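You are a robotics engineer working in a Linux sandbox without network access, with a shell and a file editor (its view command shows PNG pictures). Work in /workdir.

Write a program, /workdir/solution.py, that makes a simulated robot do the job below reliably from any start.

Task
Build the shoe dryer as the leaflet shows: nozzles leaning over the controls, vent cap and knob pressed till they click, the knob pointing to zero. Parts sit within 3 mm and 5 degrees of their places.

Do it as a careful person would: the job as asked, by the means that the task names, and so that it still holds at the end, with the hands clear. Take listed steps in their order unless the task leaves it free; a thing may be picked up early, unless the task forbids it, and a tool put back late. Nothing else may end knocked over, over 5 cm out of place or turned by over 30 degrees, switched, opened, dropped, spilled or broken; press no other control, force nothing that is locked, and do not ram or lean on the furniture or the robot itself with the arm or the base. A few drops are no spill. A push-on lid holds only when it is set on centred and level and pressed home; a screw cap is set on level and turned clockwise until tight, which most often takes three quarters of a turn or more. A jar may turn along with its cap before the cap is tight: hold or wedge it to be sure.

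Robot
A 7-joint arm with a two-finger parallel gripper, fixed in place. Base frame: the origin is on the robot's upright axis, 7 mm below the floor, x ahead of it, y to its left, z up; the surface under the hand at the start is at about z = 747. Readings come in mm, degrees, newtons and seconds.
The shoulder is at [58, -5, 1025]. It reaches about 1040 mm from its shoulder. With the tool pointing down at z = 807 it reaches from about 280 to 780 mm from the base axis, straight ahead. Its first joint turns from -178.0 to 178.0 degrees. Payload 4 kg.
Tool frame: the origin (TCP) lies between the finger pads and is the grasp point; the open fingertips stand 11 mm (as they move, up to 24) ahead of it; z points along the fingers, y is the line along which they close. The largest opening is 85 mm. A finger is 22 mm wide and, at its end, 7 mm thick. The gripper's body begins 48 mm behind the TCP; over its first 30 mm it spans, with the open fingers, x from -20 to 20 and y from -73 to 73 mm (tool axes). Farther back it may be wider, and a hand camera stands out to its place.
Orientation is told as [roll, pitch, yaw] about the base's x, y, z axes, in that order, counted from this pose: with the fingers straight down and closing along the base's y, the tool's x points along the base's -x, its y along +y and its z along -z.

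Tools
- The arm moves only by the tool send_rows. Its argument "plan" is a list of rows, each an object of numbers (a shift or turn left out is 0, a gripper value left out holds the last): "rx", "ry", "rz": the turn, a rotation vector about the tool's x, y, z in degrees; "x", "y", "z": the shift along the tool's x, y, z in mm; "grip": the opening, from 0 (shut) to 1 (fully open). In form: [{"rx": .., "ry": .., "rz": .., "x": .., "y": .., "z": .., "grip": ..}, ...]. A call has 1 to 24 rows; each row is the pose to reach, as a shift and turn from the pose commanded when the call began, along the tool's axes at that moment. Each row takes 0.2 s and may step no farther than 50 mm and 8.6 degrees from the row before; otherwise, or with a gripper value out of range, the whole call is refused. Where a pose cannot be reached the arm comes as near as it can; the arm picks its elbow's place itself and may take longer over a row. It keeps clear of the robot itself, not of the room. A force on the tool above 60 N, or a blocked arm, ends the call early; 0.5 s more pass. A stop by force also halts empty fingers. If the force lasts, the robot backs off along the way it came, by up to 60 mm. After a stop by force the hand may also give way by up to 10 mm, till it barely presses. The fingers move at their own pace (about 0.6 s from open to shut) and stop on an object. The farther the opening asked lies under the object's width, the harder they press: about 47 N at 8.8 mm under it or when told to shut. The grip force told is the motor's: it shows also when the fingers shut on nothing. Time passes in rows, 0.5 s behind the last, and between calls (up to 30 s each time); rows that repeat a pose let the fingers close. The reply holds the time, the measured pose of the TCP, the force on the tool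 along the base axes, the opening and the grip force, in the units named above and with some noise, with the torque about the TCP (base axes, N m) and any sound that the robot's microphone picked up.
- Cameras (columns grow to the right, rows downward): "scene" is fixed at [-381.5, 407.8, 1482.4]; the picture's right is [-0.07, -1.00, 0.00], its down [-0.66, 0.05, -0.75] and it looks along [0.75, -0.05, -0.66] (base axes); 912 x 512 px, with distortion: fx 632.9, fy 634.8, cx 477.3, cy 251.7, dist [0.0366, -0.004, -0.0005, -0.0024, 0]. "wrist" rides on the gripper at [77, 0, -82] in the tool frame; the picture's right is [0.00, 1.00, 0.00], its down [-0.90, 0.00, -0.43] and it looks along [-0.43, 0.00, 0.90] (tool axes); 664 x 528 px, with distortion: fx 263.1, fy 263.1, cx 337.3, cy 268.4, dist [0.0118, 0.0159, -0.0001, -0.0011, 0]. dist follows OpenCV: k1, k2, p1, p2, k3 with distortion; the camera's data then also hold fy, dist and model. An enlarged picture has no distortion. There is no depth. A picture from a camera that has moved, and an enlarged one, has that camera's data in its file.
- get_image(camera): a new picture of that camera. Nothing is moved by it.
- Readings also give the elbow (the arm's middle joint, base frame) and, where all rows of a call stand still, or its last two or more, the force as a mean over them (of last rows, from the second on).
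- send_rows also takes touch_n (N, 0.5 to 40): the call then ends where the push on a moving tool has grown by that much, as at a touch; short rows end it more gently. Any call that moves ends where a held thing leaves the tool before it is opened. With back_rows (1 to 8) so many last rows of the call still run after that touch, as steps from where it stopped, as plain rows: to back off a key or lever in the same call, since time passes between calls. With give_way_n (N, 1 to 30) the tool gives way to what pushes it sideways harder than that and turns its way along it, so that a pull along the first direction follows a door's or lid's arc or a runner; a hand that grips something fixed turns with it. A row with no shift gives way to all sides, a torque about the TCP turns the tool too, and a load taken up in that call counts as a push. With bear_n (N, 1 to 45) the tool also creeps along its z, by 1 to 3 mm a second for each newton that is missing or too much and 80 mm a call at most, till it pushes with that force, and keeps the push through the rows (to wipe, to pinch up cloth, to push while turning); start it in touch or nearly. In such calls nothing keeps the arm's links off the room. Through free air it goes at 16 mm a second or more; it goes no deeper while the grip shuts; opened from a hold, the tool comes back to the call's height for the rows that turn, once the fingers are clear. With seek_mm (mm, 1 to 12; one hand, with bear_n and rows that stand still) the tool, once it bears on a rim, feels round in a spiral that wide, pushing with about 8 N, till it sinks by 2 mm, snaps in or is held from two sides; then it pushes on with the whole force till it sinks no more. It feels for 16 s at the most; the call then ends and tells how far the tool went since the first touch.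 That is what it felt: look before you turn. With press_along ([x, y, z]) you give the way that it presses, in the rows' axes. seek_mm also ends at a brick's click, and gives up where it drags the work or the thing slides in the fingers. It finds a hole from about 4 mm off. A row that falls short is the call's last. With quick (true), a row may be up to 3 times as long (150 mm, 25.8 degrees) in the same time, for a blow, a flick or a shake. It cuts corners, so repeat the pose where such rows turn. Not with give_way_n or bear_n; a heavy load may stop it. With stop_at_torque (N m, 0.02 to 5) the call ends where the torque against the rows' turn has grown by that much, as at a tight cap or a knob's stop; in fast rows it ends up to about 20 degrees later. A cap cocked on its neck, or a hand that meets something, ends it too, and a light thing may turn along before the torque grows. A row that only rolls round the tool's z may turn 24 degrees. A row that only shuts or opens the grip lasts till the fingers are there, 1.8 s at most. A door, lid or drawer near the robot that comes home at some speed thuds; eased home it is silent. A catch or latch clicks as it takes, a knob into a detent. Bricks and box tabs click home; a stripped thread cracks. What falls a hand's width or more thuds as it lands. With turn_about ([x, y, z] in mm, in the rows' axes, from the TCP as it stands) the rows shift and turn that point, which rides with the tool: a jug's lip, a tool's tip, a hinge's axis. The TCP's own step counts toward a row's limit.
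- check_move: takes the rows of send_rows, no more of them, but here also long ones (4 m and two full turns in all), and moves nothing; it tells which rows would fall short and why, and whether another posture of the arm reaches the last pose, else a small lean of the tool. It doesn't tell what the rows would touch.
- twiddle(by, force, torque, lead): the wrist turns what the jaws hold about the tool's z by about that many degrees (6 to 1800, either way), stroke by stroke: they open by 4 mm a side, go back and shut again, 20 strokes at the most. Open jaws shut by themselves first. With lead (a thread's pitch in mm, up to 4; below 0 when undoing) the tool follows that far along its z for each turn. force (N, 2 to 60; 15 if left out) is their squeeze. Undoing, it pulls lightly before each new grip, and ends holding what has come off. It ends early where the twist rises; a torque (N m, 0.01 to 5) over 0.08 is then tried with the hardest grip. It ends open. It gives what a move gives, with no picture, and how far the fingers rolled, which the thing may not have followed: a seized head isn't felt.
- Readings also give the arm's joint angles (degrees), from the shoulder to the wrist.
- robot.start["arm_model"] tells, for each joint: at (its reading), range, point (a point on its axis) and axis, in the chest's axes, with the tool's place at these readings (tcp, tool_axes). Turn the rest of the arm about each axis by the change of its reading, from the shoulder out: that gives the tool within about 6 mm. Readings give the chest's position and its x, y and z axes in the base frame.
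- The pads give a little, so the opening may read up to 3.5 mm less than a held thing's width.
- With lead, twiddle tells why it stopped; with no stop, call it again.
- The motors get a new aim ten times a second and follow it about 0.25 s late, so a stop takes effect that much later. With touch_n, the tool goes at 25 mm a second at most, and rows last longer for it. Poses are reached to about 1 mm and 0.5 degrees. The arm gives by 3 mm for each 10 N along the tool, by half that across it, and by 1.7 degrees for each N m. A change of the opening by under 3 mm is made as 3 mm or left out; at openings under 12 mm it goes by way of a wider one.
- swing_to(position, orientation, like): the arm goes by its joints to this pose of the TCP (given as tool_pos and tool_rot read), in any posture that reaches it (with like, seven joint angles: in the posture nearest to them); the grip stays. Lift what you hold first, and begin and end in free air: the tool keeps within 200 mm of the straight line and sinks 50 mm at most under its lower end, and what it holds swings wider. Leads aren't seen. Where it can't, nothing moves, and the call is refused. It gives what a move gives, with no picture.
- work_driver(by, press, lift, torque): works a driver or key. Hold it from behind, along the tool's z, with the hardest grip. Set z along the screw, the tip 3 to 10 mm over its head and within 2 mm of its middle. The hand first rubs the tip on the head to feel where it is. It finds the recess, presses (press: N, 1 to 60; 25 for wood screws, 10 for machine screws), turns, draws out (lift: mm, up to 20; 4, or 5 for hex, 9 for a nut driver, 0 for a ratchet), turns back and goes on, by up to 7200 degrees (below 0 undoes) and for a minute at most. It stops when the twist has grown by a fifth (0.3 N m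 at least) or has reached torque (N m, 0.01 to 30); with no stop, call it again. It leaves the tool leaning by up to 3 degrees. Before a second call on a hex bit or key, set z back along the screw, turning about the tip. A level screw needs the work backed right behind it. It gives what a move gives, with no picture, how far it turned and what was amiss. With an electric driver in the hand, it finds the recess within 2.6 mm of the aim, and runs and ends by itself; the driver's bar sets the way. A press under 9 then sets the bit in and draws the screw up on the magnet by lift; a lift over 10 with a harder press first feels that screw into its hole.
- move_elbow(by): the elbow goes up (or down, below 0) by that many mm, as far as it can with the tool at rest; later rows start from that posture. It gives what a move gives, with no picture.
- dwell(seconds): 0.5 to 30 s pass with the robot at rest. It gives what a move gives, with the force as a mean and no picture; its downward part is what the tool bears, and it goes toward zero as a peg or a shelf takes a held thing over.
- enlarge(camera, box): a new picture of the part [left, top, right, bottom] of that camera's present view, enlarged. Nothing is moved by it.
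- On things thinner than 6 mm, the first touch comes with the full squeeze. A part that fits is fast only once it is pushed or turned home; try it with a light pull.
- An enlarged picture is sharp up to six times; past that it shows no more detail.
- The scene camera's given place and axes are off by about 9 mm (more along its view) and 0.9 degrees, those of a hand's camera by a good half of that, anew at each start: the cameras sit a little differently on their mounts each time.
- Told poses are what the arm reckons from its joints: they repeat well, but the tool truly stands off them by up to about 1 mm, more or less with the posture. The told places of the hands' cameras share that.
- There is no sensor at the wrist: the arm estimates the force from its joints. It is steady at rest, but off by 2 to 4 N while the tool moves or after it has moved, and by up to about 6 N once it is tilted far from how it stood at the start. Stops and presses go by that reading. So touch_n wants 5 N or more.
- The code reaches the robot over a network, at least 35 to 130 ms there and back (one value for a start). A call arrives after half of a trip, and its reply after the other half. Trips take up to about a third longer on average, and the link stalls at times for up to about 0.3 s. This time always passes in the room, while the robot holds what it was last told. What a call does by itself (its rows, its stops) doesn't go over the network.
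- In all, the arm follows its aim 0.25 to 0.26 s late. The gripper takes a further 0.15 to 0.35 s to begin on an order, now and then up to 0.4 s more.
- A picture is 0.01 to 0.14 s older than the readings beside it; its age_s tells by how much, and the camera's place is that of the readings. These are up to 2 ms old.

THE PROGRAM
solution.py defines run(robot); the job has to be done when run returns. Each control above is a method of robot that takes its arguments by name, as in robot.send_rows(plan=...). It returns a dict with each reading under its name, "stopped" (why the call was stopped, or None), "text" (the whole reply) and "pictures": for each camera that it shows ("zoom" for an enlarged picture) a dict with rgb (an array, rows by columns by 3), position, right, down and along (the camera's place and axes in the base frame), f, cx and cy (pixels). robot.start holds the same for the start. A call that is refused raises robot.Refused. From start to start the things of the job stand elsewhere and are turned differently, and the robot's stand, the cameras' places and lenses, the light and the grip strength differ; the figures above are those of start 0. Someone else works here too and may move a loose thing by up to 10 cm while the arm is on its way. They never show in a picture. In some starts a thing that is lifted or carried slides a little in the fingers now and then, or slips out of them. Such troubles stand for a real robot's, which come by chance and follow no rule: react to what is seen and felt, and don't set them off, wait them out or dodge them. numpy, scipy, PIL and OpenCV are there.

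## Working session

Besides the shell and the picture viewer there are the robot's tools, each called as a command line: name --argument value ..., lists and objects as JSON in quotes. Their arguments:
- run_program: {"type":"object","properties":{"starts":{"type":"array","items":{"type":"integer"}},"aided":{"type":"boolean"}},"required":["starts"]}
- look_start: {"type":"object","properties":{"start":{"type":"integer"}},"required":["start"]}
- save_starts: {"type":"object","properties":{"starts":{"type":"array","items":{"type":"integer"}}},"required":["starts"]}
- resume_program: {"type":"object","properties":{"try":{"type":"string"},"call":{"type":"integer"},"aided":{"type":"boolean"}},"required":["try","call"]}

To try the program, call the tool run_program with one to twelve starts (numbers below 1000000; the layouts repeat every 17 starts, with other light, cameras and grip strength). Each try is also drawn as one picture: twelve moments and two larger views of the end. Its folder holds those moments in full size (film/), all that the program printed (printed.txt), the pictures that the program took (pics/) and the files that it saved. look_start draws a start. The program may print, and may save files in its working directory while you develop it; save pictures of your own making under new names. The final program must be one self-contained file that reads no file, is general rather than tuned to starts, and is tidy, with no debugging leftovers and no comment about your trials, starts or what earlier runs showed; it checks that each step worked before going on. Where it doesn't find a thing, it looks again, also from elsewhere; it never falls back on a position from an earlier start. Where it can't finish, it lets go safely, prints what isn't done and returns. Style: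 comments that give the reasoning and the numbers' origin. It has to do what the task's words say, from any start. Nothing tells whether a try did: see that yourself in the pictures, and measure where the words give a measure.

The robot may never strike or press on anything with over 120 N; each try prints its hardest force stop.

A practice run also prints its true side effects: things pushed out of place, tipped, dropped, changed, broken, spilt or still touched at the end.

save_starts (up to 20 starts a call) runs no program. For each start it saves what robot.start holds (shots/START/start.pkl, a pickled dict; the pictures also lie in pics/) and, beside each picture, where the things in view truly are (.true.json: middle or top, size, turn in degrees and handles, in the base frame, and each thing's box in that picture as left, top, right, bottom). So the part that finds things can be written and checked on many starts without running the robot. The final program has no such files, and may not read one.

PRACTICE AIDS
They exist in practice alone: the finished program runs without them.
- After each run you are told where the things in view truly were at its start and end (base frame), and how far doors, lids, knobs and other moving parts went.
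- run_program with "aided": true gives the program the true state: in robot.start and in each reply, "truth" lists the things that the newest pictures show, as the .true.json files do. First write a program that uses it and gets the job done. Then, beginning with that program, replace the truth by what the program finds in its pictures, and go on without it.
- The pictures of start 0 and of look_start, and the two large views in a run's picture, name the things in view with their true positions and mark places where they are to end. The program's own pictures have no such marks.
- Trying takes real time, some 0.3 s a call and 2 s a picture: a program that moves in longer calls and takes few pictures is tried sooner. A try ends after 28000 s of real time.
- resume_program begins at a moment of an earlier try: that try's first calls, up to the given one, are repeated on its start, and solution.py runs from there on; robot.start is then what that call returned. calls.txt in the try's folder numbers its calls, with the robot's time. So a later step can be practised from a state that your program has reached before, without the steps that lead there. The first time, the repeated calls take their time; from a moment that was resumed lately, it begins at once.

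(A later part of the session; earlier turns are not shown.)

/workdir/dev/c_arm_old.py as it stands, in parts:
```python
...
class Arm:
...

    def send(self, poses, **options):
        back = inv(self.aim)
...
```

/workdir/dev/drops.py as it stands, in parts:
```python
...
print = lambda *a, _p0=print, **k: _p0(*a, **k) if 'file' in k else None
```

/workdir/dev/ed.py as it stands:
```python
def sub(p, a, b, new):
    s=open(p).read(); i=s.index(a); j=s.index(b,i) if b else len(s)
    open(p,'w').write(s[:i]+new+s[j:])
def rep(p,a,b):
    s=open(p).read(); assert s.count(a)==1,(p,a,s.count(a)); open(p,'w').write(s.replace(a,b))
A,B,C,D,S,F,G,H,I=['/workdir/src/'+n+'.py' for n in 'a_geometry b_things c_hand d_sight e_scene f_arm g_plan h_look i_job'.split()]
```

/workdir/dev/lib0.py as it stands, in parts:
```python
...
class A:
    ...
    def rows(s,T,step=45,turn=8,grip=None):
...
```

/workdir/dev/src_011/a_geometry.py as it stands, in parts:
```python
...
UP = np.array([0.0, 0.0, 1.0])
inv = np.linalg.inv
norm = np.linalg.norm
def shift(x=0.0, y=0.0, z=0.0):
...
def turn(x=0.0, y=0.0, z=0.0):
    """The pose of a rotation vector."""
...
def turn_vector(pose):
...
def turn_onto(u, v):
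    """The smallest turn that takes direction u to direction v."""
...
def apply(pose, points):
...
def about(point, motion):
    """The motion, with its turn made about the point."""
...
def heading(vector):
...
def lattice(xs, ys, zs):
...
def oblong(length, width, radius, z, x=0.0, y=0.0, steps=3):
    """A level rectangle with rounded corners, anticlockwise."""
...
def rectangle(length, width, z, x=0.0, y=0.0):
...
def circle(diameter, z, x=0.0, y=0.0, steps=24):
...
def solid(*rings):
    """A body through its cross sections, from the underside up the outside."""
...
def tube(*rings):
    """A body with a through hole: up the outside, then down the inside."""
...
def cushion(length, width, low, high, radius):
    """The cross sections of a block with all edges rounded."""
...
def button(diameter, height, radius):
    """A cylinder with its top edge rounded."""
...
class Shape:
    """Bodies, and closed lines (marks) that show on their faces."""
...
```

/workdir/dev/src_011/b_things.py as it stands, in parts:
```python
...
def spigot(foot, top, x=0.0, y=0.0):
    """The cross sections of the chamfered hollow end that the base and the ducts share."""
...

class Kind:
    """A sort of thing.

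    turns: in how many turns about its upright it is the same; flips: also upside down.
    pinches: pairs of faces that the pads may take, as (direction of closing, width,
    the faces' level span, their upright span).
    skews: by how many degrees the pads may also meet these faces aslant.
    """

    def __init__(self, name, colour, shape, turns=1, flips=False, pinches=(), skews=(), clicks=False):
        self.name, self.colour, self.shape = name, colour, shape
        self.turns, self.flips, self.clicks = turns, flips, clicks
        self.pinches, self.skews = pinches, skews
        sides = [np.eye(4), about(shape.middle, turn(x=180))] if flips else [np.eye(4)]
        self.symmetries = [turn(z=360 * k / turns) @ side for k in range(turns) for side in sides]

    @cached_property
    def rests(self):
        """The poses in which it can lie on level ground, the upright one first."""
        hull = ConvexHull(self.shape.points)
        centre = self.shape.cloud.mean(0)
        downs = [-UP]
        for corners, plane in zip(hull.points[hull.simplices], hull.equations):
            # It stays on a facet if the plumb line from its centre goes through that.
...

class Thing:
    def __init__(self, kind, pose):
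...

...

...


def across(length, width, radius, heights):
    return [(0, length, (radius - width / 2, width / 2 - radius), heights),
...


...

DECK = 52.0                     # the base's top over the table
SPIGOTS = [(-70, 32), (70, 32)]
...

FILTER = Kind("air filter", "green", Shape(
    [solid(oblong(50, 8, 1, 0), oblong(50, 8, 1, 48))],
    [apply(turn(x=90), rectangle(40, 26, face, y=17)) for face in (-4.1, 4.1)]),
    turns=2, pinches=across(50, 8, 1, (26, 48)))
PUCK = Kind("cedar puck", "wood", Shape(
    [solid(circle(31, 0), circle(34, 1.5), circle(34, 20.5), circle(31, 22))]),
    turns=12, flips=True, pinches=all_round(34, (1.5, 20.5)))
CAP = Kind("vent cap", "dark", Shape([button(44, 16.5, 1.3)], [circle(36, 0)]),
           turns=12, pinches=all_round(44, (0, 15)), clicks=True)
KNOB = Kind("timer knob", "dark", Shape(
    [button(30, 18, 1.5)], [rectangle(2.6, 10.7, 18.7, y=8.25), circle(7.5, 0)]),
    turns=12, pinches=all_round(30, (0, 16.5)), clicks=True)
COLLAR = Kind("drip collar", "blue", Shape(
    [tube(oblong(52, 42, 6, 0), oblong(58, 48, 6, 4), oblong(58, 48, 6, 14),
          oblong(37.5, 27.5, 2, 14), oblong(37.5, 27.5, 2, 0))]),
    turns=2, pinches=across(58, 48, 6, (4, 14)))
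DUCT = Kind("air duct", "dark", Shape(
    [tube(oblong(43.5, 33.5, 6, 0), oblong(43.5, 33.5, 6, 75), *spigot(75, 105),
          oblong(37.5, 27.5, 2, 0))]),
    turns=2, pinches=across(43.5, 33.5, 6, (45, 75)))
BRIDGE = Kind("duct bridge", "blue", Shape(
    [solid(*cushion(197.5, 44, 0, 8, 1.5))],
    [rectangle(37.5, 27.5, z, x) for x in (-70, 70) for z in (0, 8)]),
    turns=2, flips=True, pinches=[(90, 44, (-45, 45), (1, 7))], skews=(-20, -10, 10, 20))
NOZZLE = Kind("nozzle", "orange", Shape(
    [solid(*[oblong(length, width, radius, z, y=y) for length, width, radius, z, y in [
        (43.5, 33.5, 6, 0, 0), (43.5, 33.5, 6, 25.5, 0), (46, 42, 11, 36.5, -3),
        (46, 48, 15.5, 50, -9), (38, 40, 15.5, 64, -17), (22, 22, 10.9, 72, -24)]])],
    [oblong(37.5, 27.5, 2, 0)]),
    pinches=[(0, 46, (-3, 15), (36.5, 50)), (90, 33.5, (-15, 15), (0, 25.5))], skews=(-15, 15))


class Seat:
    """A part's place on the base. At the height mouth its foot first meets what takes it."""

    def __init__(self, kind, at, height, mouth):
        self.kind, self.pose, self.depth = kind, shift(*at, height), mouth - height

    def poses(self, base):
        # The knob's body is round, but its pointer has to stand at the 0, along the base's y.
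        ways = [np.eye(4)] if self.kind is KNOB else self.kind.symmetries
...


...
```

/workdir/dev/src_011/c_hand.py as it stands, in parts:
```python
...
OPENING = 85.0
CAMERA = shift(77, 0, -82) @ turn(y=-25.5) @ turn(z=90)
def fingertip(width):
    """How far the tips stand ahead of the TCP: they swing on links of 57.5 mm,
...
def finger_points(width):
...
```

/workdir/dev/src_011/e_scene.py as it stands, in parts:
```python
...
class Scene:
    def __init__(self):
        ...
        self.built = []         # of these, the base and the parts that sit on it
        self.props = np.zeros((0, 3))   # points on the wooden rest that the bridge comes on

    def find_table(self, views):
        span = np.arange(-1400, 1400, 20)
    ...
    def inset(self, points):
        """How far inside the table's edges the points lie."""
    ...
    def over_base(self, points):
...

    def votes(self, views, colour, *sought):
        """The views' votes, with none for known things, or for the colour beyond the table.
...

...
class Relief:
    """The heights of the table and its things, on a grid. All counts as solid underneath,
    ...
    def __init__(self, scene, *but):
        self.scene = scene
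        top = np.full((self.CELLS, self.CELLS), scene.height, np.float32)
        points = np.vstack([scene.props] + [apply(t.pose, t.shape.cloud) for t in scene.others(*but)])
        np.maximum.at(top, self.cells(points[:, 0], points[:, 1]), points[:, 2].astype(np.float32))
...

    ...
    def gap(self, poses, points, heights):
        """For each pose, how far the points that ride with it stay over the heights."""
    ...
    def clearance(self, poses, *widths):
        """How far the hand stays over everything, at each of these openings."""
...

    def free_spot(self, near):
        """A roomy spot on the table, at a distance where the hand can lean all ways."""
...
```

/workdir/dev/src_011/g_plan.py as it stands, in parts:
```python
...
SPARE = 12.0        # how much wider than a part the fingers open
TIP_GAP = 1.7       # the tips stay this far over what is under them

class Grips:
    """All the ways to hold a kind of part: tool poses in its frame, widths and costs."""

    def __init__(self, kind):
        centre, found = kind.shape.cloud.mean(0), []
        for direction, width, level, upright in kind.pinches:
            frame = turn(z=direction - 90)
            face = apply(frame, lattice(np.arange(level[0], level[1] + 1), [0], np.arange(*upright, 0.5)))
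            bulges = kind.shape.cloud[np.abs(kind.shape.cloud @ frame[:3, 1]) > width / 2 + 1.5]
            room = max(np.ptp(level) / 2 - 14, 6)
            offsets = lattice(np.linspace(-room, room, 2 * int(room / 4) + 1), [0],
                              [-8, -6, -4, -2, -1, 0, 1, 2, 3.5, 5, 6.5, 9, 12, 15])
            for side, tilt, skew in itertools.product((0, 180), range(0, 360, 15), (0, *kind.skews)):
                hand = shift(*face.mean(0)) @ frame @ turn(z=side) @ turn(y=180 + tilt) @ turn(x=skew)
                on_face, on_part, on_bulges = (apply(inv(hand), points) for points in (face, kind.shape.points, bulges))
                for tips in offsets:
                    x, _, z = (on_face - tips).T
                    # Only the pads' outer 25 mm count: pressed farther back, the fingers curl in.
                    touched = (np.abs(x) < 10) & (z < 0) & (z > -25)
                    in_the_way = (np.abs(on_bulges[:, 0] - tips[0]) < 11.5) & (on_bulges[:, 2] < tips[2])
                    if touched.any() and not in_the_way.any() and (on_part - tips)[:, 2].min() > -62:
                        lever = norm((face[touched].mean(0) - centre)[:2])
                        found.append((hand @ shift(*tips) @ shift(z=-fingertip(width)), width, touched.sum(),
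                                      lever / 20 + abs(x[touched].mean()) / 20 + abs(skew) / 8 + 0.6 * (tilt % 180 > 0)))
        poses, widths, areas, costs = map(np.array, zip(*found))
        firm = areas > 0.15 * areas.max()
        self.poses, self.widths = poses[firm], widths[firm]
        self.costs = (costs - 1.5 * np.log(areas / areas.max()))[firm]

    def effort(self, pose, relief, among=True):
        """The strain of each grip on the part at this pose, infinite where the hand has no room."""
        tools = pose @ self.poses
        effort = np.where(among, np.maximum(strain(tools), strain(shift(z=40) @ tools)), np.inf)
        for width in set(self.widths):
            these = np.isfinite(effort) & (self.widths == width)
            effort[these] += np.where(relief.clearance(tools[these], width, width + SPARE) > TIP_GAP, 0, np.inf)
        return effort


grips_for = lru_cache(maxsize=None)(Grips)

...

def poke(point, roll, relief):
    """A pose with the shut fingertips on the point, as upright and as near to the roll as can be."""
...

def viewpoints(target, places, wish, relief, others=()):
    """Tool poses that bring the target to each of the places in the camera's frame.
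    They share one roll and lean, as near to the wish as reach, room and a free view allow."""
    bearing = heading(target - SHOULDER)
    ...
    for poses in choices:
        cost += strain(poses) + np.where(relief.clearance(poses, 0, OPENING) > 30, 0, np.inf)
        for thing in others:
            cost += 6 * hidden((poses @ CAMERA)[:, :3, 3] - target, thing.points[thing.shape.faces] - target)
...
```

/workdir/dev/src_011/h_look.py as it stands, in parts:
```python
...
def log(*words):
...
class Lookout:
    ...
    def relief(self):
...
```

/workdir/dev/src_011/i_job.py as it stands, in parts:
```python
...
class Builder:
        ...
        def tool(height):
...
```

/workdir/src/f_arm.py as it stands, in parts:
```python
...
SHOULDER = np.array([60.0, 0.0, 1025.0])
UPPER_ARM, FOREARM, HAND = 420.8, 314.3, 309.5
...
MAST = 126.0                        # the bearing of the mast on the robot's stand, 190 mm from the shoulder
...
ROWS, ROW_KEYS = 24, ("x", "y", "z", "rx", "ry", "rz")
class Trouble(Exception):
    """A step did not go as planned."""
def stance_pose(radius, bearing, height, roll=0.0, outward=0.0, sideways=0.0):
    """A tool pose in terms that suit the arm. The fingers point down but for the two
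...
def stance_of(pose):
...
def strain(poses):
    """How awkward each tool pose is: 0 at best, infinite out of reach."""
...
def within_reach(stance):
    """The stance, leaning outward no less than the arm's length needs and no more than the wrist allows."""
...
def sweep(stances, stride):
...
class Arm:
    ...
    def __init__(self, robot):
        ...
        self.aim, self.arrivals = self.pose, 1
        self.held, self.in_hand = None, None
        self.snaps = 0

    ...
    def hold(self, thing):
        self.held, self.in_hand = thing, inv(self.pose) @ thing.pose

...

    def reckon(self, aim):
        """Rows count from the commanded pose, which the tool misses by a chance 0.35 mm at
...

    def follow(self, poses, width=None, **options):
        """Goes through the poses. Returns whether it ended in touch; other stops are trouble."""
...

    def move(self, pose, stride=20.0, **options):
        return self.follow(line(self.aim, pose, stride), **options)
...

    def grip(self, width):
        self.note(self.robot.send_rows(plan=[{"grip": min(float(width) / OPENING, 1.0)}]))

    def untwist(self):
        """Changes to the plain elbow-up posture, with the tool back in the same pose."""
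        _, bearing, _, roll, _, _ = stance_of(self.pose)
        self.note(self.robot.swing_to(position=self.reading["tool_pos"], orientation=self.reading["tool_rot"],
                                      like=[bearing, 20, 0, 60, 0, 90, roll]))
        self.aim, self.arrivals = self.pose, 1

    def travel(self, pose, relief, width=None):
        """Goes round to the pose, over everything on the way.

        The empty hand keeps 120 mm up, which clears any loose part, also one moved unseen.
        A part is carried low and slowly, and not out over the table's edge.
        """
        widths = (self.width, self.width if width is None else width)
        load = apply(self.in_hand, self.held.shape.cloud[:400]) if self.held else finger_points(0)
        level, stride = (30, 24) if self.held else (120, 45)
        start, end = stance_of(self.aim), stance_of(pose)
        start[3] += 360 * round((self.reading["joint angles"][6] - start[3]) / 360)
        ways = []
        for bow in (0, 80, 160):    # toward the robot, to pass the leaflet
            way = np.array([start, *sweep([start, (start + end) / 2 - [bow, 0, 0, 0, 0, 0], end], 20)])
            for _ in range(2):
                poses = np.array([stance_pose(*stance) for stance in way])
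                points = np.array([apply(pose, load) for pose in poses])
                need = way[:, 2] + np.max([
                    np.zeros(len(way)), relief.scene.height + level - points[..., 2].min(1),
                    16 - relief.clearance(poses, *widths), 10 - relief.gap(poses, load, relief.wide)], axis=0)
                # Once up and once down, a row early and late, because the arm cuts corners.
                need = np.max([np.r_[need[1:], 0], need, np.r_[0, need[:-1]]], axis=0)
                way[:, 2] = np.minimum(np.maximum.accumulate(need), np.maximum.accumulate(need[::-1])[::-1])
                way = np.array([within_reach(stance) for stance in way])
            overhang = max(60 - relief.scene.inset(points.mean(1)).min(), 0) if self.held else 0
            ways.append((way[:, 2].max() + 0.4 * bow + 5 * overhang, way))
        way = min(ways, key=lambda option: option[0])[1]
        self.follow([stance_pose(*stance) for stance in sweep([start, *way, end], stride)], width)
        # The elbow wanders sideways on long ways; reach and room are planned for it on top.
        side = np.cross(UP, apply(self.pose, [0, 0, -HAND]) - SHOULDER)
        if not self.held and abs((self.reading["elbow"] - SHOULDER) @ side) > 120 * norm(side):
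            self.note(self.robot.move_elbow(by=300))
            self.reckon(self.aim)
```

View /workdir/pics/m.png

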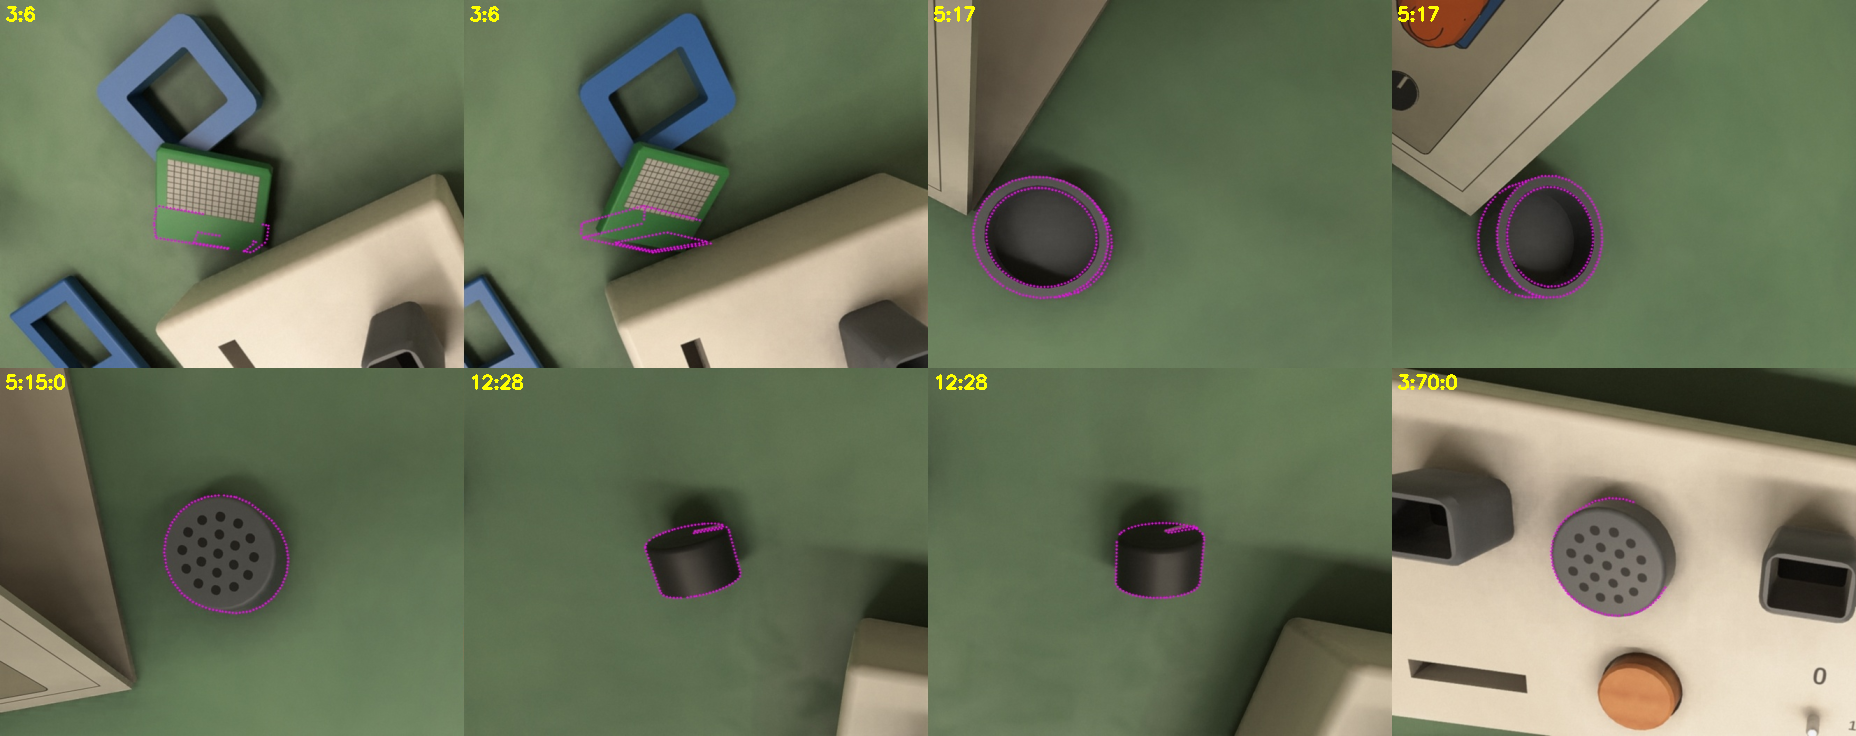

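```bash
cd /workdir && PYTHONPATH=dev python - <<'EOF'
from ed import *
# ---------------- things
sub(B,'class Kind:','class Thing:','''class Kind:
    """A sort of thing.

    turns: in how many turns about its upright it is the same; flips: also upside down.
    sides: which of its directions may point down when it has fallen over.
    pinches: where the pads may take it; skews: by how many degrees they may do so aslant.
    pattern: a line of points on a patterned face, which tells its top from its underside.
    """

    def __init__(self, name, colour, shape, turns=1, flips=False, sides=(),
                 pinches=(), skews=(), pattern=None, clicks=False):
        self.name, self.colour, self.shape, self.turns = name, colour, shape, turns
        self.pinches, self.skews, self.pattern, self.clicks = pinches, skews, pattern, clicks
        self.flip = about(shape.middle, turn(y=180))
        self.symmetries = [turn(z=360 * k / turns) @ side for k in range(turns)
                           for side in [np.eye(4), self.flip][:1 + flips]]
        self.rests = []     # its poses on level ground, the upright one first
        for down in (-UP, *sides):
            pose = turn_onto(down, -UP) @ shift(*-shape.middle)
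            self.rests.append(shift(z=-apply(pose, shape.points)[:, 2].min()) @ pose)


''')
sub(B,'def across(length','DECK = 52.0','''class Pinch:
    """Two faces, width apart, that lie across the frame's y axis and span xs and zs.
    A makeshift pinch is only for a part that cannot be had otherwise."""

    def __init__(self, frame, width, xs, zs, makeshift=False):
        self.frame, self.width, self.xs, self.zs, self.makeshift = frame, width, xs, zs, makeshift


def across(length, width, radius, heights, makeshift=False):
    return [Pinch(turn(z=90), length, (radius - width / 2, width / 2 - radius), heights, makeshift),
            Pinch(turn(), width, (radius - length / 2, length / 2 - radius), heights, makeshift)]


def all_round(diameter, heights):
    return [Pinch(turn(z=direction), diameter, (-3, 3), heights) for direction in range(0, 180, 30)]


''')
sub(B,'FILTER = Kind(','class Seat:','''FILTER = Kind("air filter", "green", Shape(
    [solid(oblong(50, 8, 1, 0), oblong(50, 8, 1, 48))],
    [apply(turn(x=90), rectangle(41, 26, face, y=17)) for face in (-4.1, 4.1)]),
    turns=2, sides=[(0, 1, 0)], pattern=lattice(np.arange(-17, 17, 0.5), [0], [10]),
    pinches=[*across(50, 8, 1, (26, 48)), Pinch(turn(z=90), 50, (-3, 3), (2, 26), True),
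             Pinch(shift(z=24) @ turn(x=90), 48, (-24, 24), (-3, 3), True)])
PUCK = Kind("cedar puck", "wood", Shape(
    [solid(circle(31, 0), circle(34, 1.5), circle(34, 20.5), circle(31, 22))]),
    turns=12, flips=True, sides=[(0, 1, 0)], pinches=all_round(34, (1.5, 20.5)))
CAP = Kind("vent cap", "dark", Shape([button(44, 16.5, 1.3)], [circle(36, 0)]),
           turns=12, sides=[(0, 1, 0), UP], pattern=circle(15, 16.5, steps=96),
           pinches=all_round(44, (0, 15)), clicks=True)
KNOB = Kind("timer knob", "dark", Shape(
    [button(30, 18, 1.5)], [rectangle(2.6, 10.7, 18.7, y=8.25), circle(7.5, 0)]),
    turns=12, sides=[(0, 1, 0), UP], pattern=circle(16, 18.7, steps=96),
    pinches=all_round(30, (0, 16.5)), clicks=True)
COLLAR = Kind("drip collar", "blue", Shape(
    [tube(oblong(52, 42, 6, 0), oblong(58, 48, 6, 4), oblong(58, 48, 6, 14),
          oblong(37.5, 27.5, 2, 14), oblong(37.5, 27.5, 2, 0))]),
    turns=2, sides=[(0, 1, 0), UP], pinches=across(58, 48, 6, (4, 14)))
DUCT = Kind("air duct", "dark", Shape(
    [tube(oblong(43.5, 33.5, 6, 0), oblong(43.5, 33.5, 6, 75), *spigot(75, 105),
          oblong(37.5, 27.5, 2, 0))]),
    turns=2, sides=[(0, 1, 0), (1, 0, 0)],
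    pinches=across(43.5, 33.5, 6, (45, 75)) + across(43.5, 33.5, 6, (10, 40), True))
BRIDGE = Kind("duct bridge", "blue", Shape(
    [solid(*cushion(197.5, 44, 0, 8, 1.5))],
    [rectangle(37.5, 27.5, z, x) for x in (-70, 70) for z in (0, 8)]),
    turns=2, flips=True, skews=(-20, -10, 10, 20),
    pinches=[Pinch(turn(), 44, (-45, 45), (1, 7)),
             *[Pinch(turn(), 44, xs, (1, 7), True) for xs in [(-85, -35), (35, 85)]]])
NOZZLE = Kind("nozzle", "orange", Shape(
    [solid(*[oblong(length, width, radius, z, y=y) for length, width, radius, z, y in [
        (43.5, 33.5, 6, 0, 0), (43.5, 33.5, 6, 25.5, 0), (46, 42, 11, 36.5, -3),
        (46, 48, 15.5, 50, -9), (38, 40, 15.5, 64, -17), (22, 22, 10.9, 72, -24)]])],
    [oblong(37.5, 27.5, 2, 0)]),
    sides=[(0, -0.95, -0.3), (0, 0.78, 0.63), (1, 0, 0.1), (-1, 0, 0.1)], skews=(-15, 15),
    pinches=[Pinch(turn(z=90), 46, (-15, 3), (36.5, 50)), Pinch(turn(), 33.5, (-15, 15), (0, 25.5)),
             Pinch(turn(z=90), 43.5, (-10, 10), (0, 25.5), True),
             Pinch(shift(0, -7.5, 46.3) @ turn(x=37), 39.5, (-7, 7), (-7, 7), True)])


''')
# ---------------- arm
sub(F,'    def follow(self','    def move(self','''    def send(self, plan, **options):
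        """Runs the rows. Returns why they were stopped, if they were; the aim is then back at the tool."""
        self.note(self.robot.send_rows(plan=plan, **options))
        stopped = self.reading["stopped"]
        if stopped:
            self.aim, self.arrivals = self.pose, 0
        if self.held and ("left the tool" in str(stopped) or self.width < self.held_width - 5):
            part, self.held = self.held, None
            part.fallen = True
            raise Trouble(f"the {part.kind.name} slipped out of the fingers")
        return stopped

    def follow(self, poses, width=None, **options):
        """Goes through the poses. Returns whether it ended in touch; other stops are trouble."""
        grip = {} if width is None else {"grip": min(float(width) / OPENING, 1.0)}
        for first in range(0, len(poses), ROWS):
            batch = poses[first:first + ROWS]
            plan = [dict(zip(ROW_KEYS, map(float, [*step[:3, 3], *turn_vector(step)])), **grip)
                    for step in inv(self.aim) @ batch]
            self.aim = batch[-1]
            if self.send(plan, **options):
                if options:
                    return True
                raise Trouble("the arm met something on its way")
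            miss = norm((self.pose - self.aim)[:3, 3])
            if miss > 2 and "touch_n" in options and norm(self.reading["ft_force"]) > 4:
                continue    # a push that was too weak for a stop leaves the aim ahead of the tool
            if miss > 10 and "bear_n" not in options:
                self.swing(self.reading["joint angles"])
                raise Trouble("the arm fell short")
            self.reckon()
        return False

''')
sub(F,'    def reckon(self','    def send(self','''    def reckon(self):
        """Rows count from the commanded pose, which the tool misses by a chance 0.35 mm at
        each arrival. So the aim is reckoned on, and only drawn toward the readings."""
        miss = inv(self.aim) @ self.pose
        self.arrivals = 1 if norm(miss[:3, 3]) > 1.8 else min(self.arrivals + 1, 5)
        self.aim = self.aim @ shift(*miss[:3, 3] / self.arrivals) @ turn(*turn_vector(miss) / self.arrivals)

''')
rep(F,'''        self.held, self.in_hand = None, None
''','''        self.target = self.pose     # where it last set out for
        self.held, self.in_hand, self.held_width = None, None, None
''')
rep(F,'self.held, self.in_hand = thing, inv(self.pose) @ thing.pose','self.held, self.in_hand, self.held_width = thing, inv(self.pose) @ thing.pose, self.width')
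sub(F,'    def grip(self','    def travel(self','''    def grip(self, width):
        self.send([{"grip": float(np.clip(width / OPENING, 0, 1))}])

    def swing(self, joints):
        """Takes the posture nearest to these joint angles, and aims at where the tool is now."""
        self.note(self.robot.swing_to(position=self.reading["tool_pos"], orientation=self.reading["tool_rot"],
                                      like=[float(angle) for angle in joints]))
        self.aim, self.arrivals = self.pose, 1

''')
sub(F,'    def travel(self',None,'''    def travel(self, pose, relief, width=None):
        """Goes round to the pose, over everything on the way.

        The empty hand keeps 120 mm up, which clears any loose part, also one moved unseen.
        A part is carried low and slowly, round tall things and not out over the table's edge.
        """
        self.target = pose
        widths = (self.width, self.width if width is None else width)
        load = apply(self.in_hand, self.held.shape.cloud[:400]) if self.held else finger_points(0)
        level, stride = (20, 24) if self.held else (120, 45)
        start, end = stance_of(self.aim), stance_of(pose)
        start[3] += 360 * round((self.reading["joint angles"][6] - start[3]) / 360)
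        ways = []
        for bow in (0, 80, 160, -80):   # toward the robot
            way = np.array([start, *sweep([start, (start + end) / 2 - [bow, 0, 0, 0, 0, 0], end], 20)])
            if self.held:
                way[:, 2] = way[:, 2].min()
            for _ in range(2):
                poses = np.array([stance_pose(*stance) for stance in way])
                points = np.array([apply(pose, load) for pose in poses])
                need = way[:, 2] + np.max([
                    np.zeros(len(way)), relief.scene.height + level - points[..., 2].min(1),
                    16 - relief.clearance(poses, *widths), 10 - relief.gap(poses, load, relief.wide)], axis=0)
                # Once up and once down, a row early and late, because the arm cuts corners.
                need = np.max([np.r_[need[1:], 0], need, np.r_[0, need[:-1]]], axis=0)
                way[:, 2] = np.minimum(np.maximum.accumulate(need), np.maximum.accumulate(need[::-1])[::-1])
                way = np.array([within_reach(stance) for stance in way])
            overhang = max(60 - relief.scene.inset(points.mean(1)).min(), 0) if self.held else 0
            ways.append((way[:, 2].max() + way[:, 2].mean() + 0.4 * abs(bow) + 10 * overhang
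                         + 10 * np.minimum(strain(poses), 20).mean(), way))
        way = min(ways, key=lambda option: option[0])[1]
        self.follow([stance_pose(*stance) for stance in sweep([start, *way, end], stride)], width)
        # The elbow wanders sideways on long ways; reach and room are planned for it on top.
        side = np.cross(UP, apply(self.pose, [0, 0, -HAND]) - SHOULDER)
        if not self.held and abs((self.reading["elbow"] - SHOULDER) @ side) > 120 * norm(side):
            self.note(self.robot.move_elbow(by=300))
            self.reckon()
''')
# ---------------- planner
sub(G,'class Grips:','def poke(','''class Grips:
    """All the ways to hold a kind of part: tool poses in its frame, widths and costs."""

    def __init__(self, kind):
        found = [grip for pinch in kind.pinches for grip in self.sample(kind, pinch)]
        self.poses, self.widths, self.costs = map(np.array, zip(*found))

    @staticmethod
    def sample(kind, pinch):
        """The grips of one pinch. Big contacts, square to the faces and over the centre, cost least."""
        cloud, centre = apply(inv(pinch.frame), kind.shape.cloud), kind.shape.cloud.mean(0)
        bulges = cloud[np.abs(cloud[:, 1]) > pinch.width / 2 + 1.5]
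        faces = lattice(np.arange(pinch.xs[0], pinch.xs[1] + 1), [-pinch.width / 2, pinch.width / 2],
                        np.arange(*pinch.zs, 0.5) + 0.25)
        fullest = 2 * min(np.ptp(pinch.xs) + 1, 20) * min(np.ptp(pinch.zs), 25)
        room = max(np.ptp(pinch.xs) / 2 - 14, 6)
        offsets = lattice(np.linspace(-room, room, 2 * int(room / 6) + 1), [0],
                          [-8, -6, -4, -2, -1, 0, 1, 2, 3.5, 5, 6.5, 8, 9.5, 12, 15])
        for side, tilt, skew in itertools.product((0, 180), range(0, 360, 15), (0, *kind.skews)):
            hand = shift(*faces.mean(0)) @ turn(z=side) @ turn(y=180 + tilt) @ turn(x=skew)
            on_faces, on_bulges = (apply(inv(hand), points) - offsets[:, None] for points in (faces, bulges))
            # Only the pads' outer 25 mm count: pressed farther back, the fingers curl in.
            touched = (np.abs(on_faces[..., 0]) < 10) & (np.abs(on_faces[..., 2] + 12.5) < 12.5)
            areas = np.minimum(touched @ (1.0 * (faces[:, 1] < 0)), touched @ (1.0 * (faces[:, 1] > 0)))
            blocked = ((np.abs(on_bulges[..., 0]) < 11.5) & (on_bulges[..., 2] < 0)).any(1)
            at_palm = apply(inv(hand), cloud)[:, 2].min() - offsets[:, 2] < -62
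            for k in np.flatnonzero((areas > 0.2 * fullest) & ~blocked & ~at_palm):
                lever = norm((apply(pinch.frame, faces[touched[k]].mean(0)) - centre)[:2])
                cost = (1.5 * np.log(1000 / areas[k]) + (lever + abs(on_faces[k, touched[k], 0].mean())) / 20
                        + abs(skew) / 8 + 0.6 * (tilt % 180 > 0) + 3 * pinch.makeshift)
                yield pinch.frame @ hand @ shift(*offsets[k] - fingertip(pinch.width) * UP), pinch.width, cost

    def effort(self, pose, relief, among=True):
        """The strain of each grip on the part at this pose, infinite where the hand has no room."""
        tools = pose @ self.poses
        effort = np.max([strain(tools), strain(shift(z=40) @ tools), strain(tools @ shift(z=-40))], axis=0)
        effort = np.where(among, effort + relief.scene.distrust(tools), np.inf)
        for width in set(self.widths):
            these = np.isfinite(effort) & (self.widths == width)
            effort[these] += np.where(relief.clearance(tools[these], width, width + SPARE) > TIP_GAP, 0, np.inf)
        return effort


grips_for = lru_cache(maxsize=None)(Grips)


def plan_move(part, seats, relief, direct=True):
    """Chooses how to take the part: the tool's pose in its frame, the width, where it
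    goes and whether that is a seat; None if the hand has no room.

    It goes to one of the poses in seats if one grip will do for both ends. A part that
    is far off or has fallen over goes by way of a free spot on the table, where it is
    taken anew, as often as it takes to get it upright.
    """
    grips, detour, symmetries = grips_for(part.kind), 7.0, part.kind.symmetries
    taking = grips.effort(part.pose, relief) + grips.costs
    costs = taking + [grips.effort(seat, relief, np.isfinite(taking) & direct) for seat in seats]
    if costs.min() > detour + grips.costs.min():
        spot = shift(*relief.free_spot(part.middle))
        stops = [spot @ turn(z=yaw) @ rest for rest in part.kind.rests for yaw in range(0, 360, 30)]
        there = grips.costs / 2 + [grips.effort(stop, relief) for stop in stops]
        onward = np.min([grips.effort(seat, relief) for seat in seats], axis=0) + grips.costs / 2
        for _ in range(3):
            by_stop = there + detour + (there + onward).min(1, keepdims=True)
            onward = np.minimum(onward, by_stop.min(0))
        takings = grips.costs / 2 + [grips.effort(part.pose @ same, relief) for same in symmetries]
        by_stop += takings.min(0)
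        if by_stop.min() < costs.min():
            stop, grip = np.unravel_index(by_stop.argmin(), by_stop.shape)
            same = symmetries[takings[:, grip].argmin()]
            return same @ grips.poses[grip], grips.widths[grip], stops[stop] @ inv(same), False
    seat, grip = np.unravel_index(costs.argmin(), costs.shape)
    return (grips.poses[grip], grips.widths[grip], seats[seat], True) if np.isfinite(costs.min()) else None


def plan_shove(part, scene):
    """A straight push with the shut fingers that brings a part out of a tight spot:
    the tool's first and last pose."""
    around, among = Relief(scene, part), Relief(scene)
    cloud, foot = apply(part.pose, part.shape.cloud[:1500]), part.points[:, 2].min()
    # Its core lies 3 mm inside it, and so is clear of what it merely touches.
    core = apply(part.pose, part.shape.cloud - np.clip(part.shape.cloud - part.shape.middle, -3, 3))[:1500]
    centre, room, lengths, options = cloud.mean(0), around.room(foot + 4), np.arange(10, 221, 10), []
    for course in range(0, 360, 10):
        frame = shift(*centre[:2]) @ turn(z=course)
        moved = core + lengths[:, None, None] * frame[:3, 0]
        cells = around.cells(moved[..., 0], moved[..., 1])
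        free = (moved[..., 2] > around.top[cells]).all(1) & (scene.inset(moved.mean(1)) > 50)
        gain = (np.minimum(room[cells], 45).mean(1) - 0.03 * lengths
                - 10 * (scene.over_base(centre) & ~scene.over_base(moved.mean(1))))
        gain[~np.logical_and.accumulate(free) | (lengths < 25)] = -np.inf
        if np.isinf(gain.max()):
            continue
        x, y, z = apply(inv(frame), cloud).T
        for aside, height, run_up in itertools.product((0, -9, 9, -18, 18), (foot + 3, centre[2] - 3), (20, 34)):
            met = (np.abs(y - aside) < 7) & (z > height + 1.5)
            for roll, lean in itertools.product((0, 90, 180, 270), (0, -20, 20)) if met.any() else ():
                first = (frame @ shift(x[met].min() - run_up, aside, height + abs(lean) / 5)
                         @ turn(x=180 + lean) @ turn(z=roll) @ shift(z=-fingertip(0)))
                last = shift(*frame[:3, 0] * (run_up - 11 + lengths[gain.argmax()])) @ first
                options.append((abs(aside) / 5 + (height - foot + run_up) / 20 - gain.max(), first, last))
    if options:
        costs, firsts, lasts = map(np.array, zip(*options))
        costs += strain(firsts) + strain(lasts) + scene.distrust(firsts)
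        costs[among.clearance(firsts, 0) < TIP_GAP] = np.inf
        for k in np.argsort(costs)[:np.isfinite(costs).sum()]:
            if around.clearance(line(firsts[k], lasts[k], 10), 0).min() > TIP_GAP:
                return firsts[k], lasts[k]
    raise Trouble(f"the hand cannot get at the {part.kind.name}")


''')
rep(G,'''def viewpoints(target, places, wish, relief, others=()):
    """Tool poses that bring the target to each of the places in the camera's frame.
    They share one roll and lean, as near to the wish as reach, room and a free view allow."""''',
'''def viewpoints(target, places, wish, relief, others=(), axis=np.zeros(3)):
    """Tool poses that bring the target to each of the places in the camera's frame.
    They share one roll and lean, as near to the wish as reach, room and a free view allow.
    Given an axis, the camera looks along that, either way, as far as it can."""''')
rep(G,'''        cost += strain(poses) + np.where(relief.clearance(poses, 0, OPENING) > 30, 0, np.inf)
''','''        cost += strain(poses) + relief.scene.distrust(poses) - 40 * np.abs((poses @ CAMERA)[:, :3, 2] @ axis)
        cost[relief.clearance(poses, 0, OPENING) < 30] = np.inf
''')
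# ---------------- scene
rep(S,'''that the bridge comes on
''','''that the bridge comes on
        self.mishaps = []       # tool poses at which something went wrong with the part in hand
''')
rep(S,'''    def votes(self, views, colour, *sought):''','''    def distrust(self, poses):
        """A cost for each tool pose that is much like one that went wrong."""
        cost = np.zeros(len(poses))
        for mishap in self.mishaps:
            apart = (poses - mishap)[:, :3]
            cost += 4 * np.exp(-np.sum((apart / [0.4, 0.4, 0.4, 100]) ** 2, axis=(1, 2)))   # 16 degrees, 100 mm
        return cost

    def votes(self, views, colour, *sought):''')
rep(S,'''        top = np.full((self.CELLS, self.CELLS), scene.height, np.float32)
''','''        self.top = top = np.full((self.CELLS, self.CELLS), scene.height, np.float32)
''')
sub(S,'    def free_spot(self',None,'''    def room(self, level):
        """For each cell, how far off the nearest thing is that stands higher than the level."""
        return self.CELL * cv2.distanceTransform((self.tight < level).astype(np.uint8), cv2.DIST_L2, 5)

    def free_spot(self, near):
        """A roomy spot on the table, at a distance where the hand can lean to both sides."""
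        spots = self.scene.table
        room = np.minimum(self.room(self.scene.height + 1)[self.cells(spots[:, 0], spots[:, 1])],
                          self.scene.inset(spots))
        reach = (spots - SHOULDER)[:, :2]
        awkward = (np.maximum(np.abs(norm(reach, axis=1) - 540) - 50, 0)
                   + 10 * np.maximum(heading(reach.T) - (MAST - 50), 0))
        best = np.argmax(np.minimum(room, 150) - awkward - 0.1 * norm(spots - near, axis=1))
        return np.r_[spots[best, :2], self.scene.height]
''')
EOF
cd dev && cat > t8.py <<'EOF'
from mod import *
for k in (FILTER,PUCK,CAP,KNOB,COLLAR,DUCT,BRIDGE,NOZZLE):
    t=time.time();g=grips_for(k);print(k.name,len(g.poses),{w:(int((g.widths==w).sum()),round(g.costs[g.widths==w].min(),1)) for w in set(g.widths)},round(time.time()-t,1))
p=NOZZLE.pinches[3];c=apply(inv(p.frame),NOZZLE.shape.cloud);m=np.abs(c[:,0])<5
for z in range(-20,30,4):
    s=m&(np.abs(c[:,2]-z)<1.5);print(z,c[s,1].min().round(1),c[s,1].max().round(1))
EOF
python t8.py
```

```text
air filter 7345 {np.int64(8): (2060, np.float64(0.2)), np.int64(50): (3533, np.float64(1.8)), np.int64(48): (1752, np.float64(5.1))} 0.5
cedar puck 10464 {np.int64(34): (10464, np.float64(2.0))} 0.5
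vent cap 10368 {np.int64(44): (10368, np.float64(2.4))} 0.5
timer knob 10512 {np.int64(30): (10512, np.float64(2.2))} 0.5
drip collar 3800 {np.int64(48): (1860, np.float64(1.4)), np.int64(58): (1940, np.float64(1.4))} 0.3
air duct 6454 {np.float64(33.5): (3264, np.float64(0.0)), np.float64(43.5): (3190, np.float64(0.0))} 0.8
duct bridge 15328 {np.int64(44): (15328, np.float64(2.1))} 2.1
nozzle 11912 {np.float64(33.5): (2840, np.float64(0.4)), np.float64(43.5): (3675, np.float64(3.3)), np.float64(46.0): (3876, np.float64(1.0)), np.float64(39.5): (1521, np.float64(4.4))} 1.4
-20 -27.3 16.5
-16 -24.6 18.4
-12 -21.4 20.2
-8 -19.8 20.1
-4 -19.5 19.8
0 -19.3 19.6
4 -19.0 19.4
8 -18.8 19.0
12 -18.6 17.4
16 -18.3 15.4
20 -17.1 13.5
24 -16.0 11.2
28 -14.5 6.9
```

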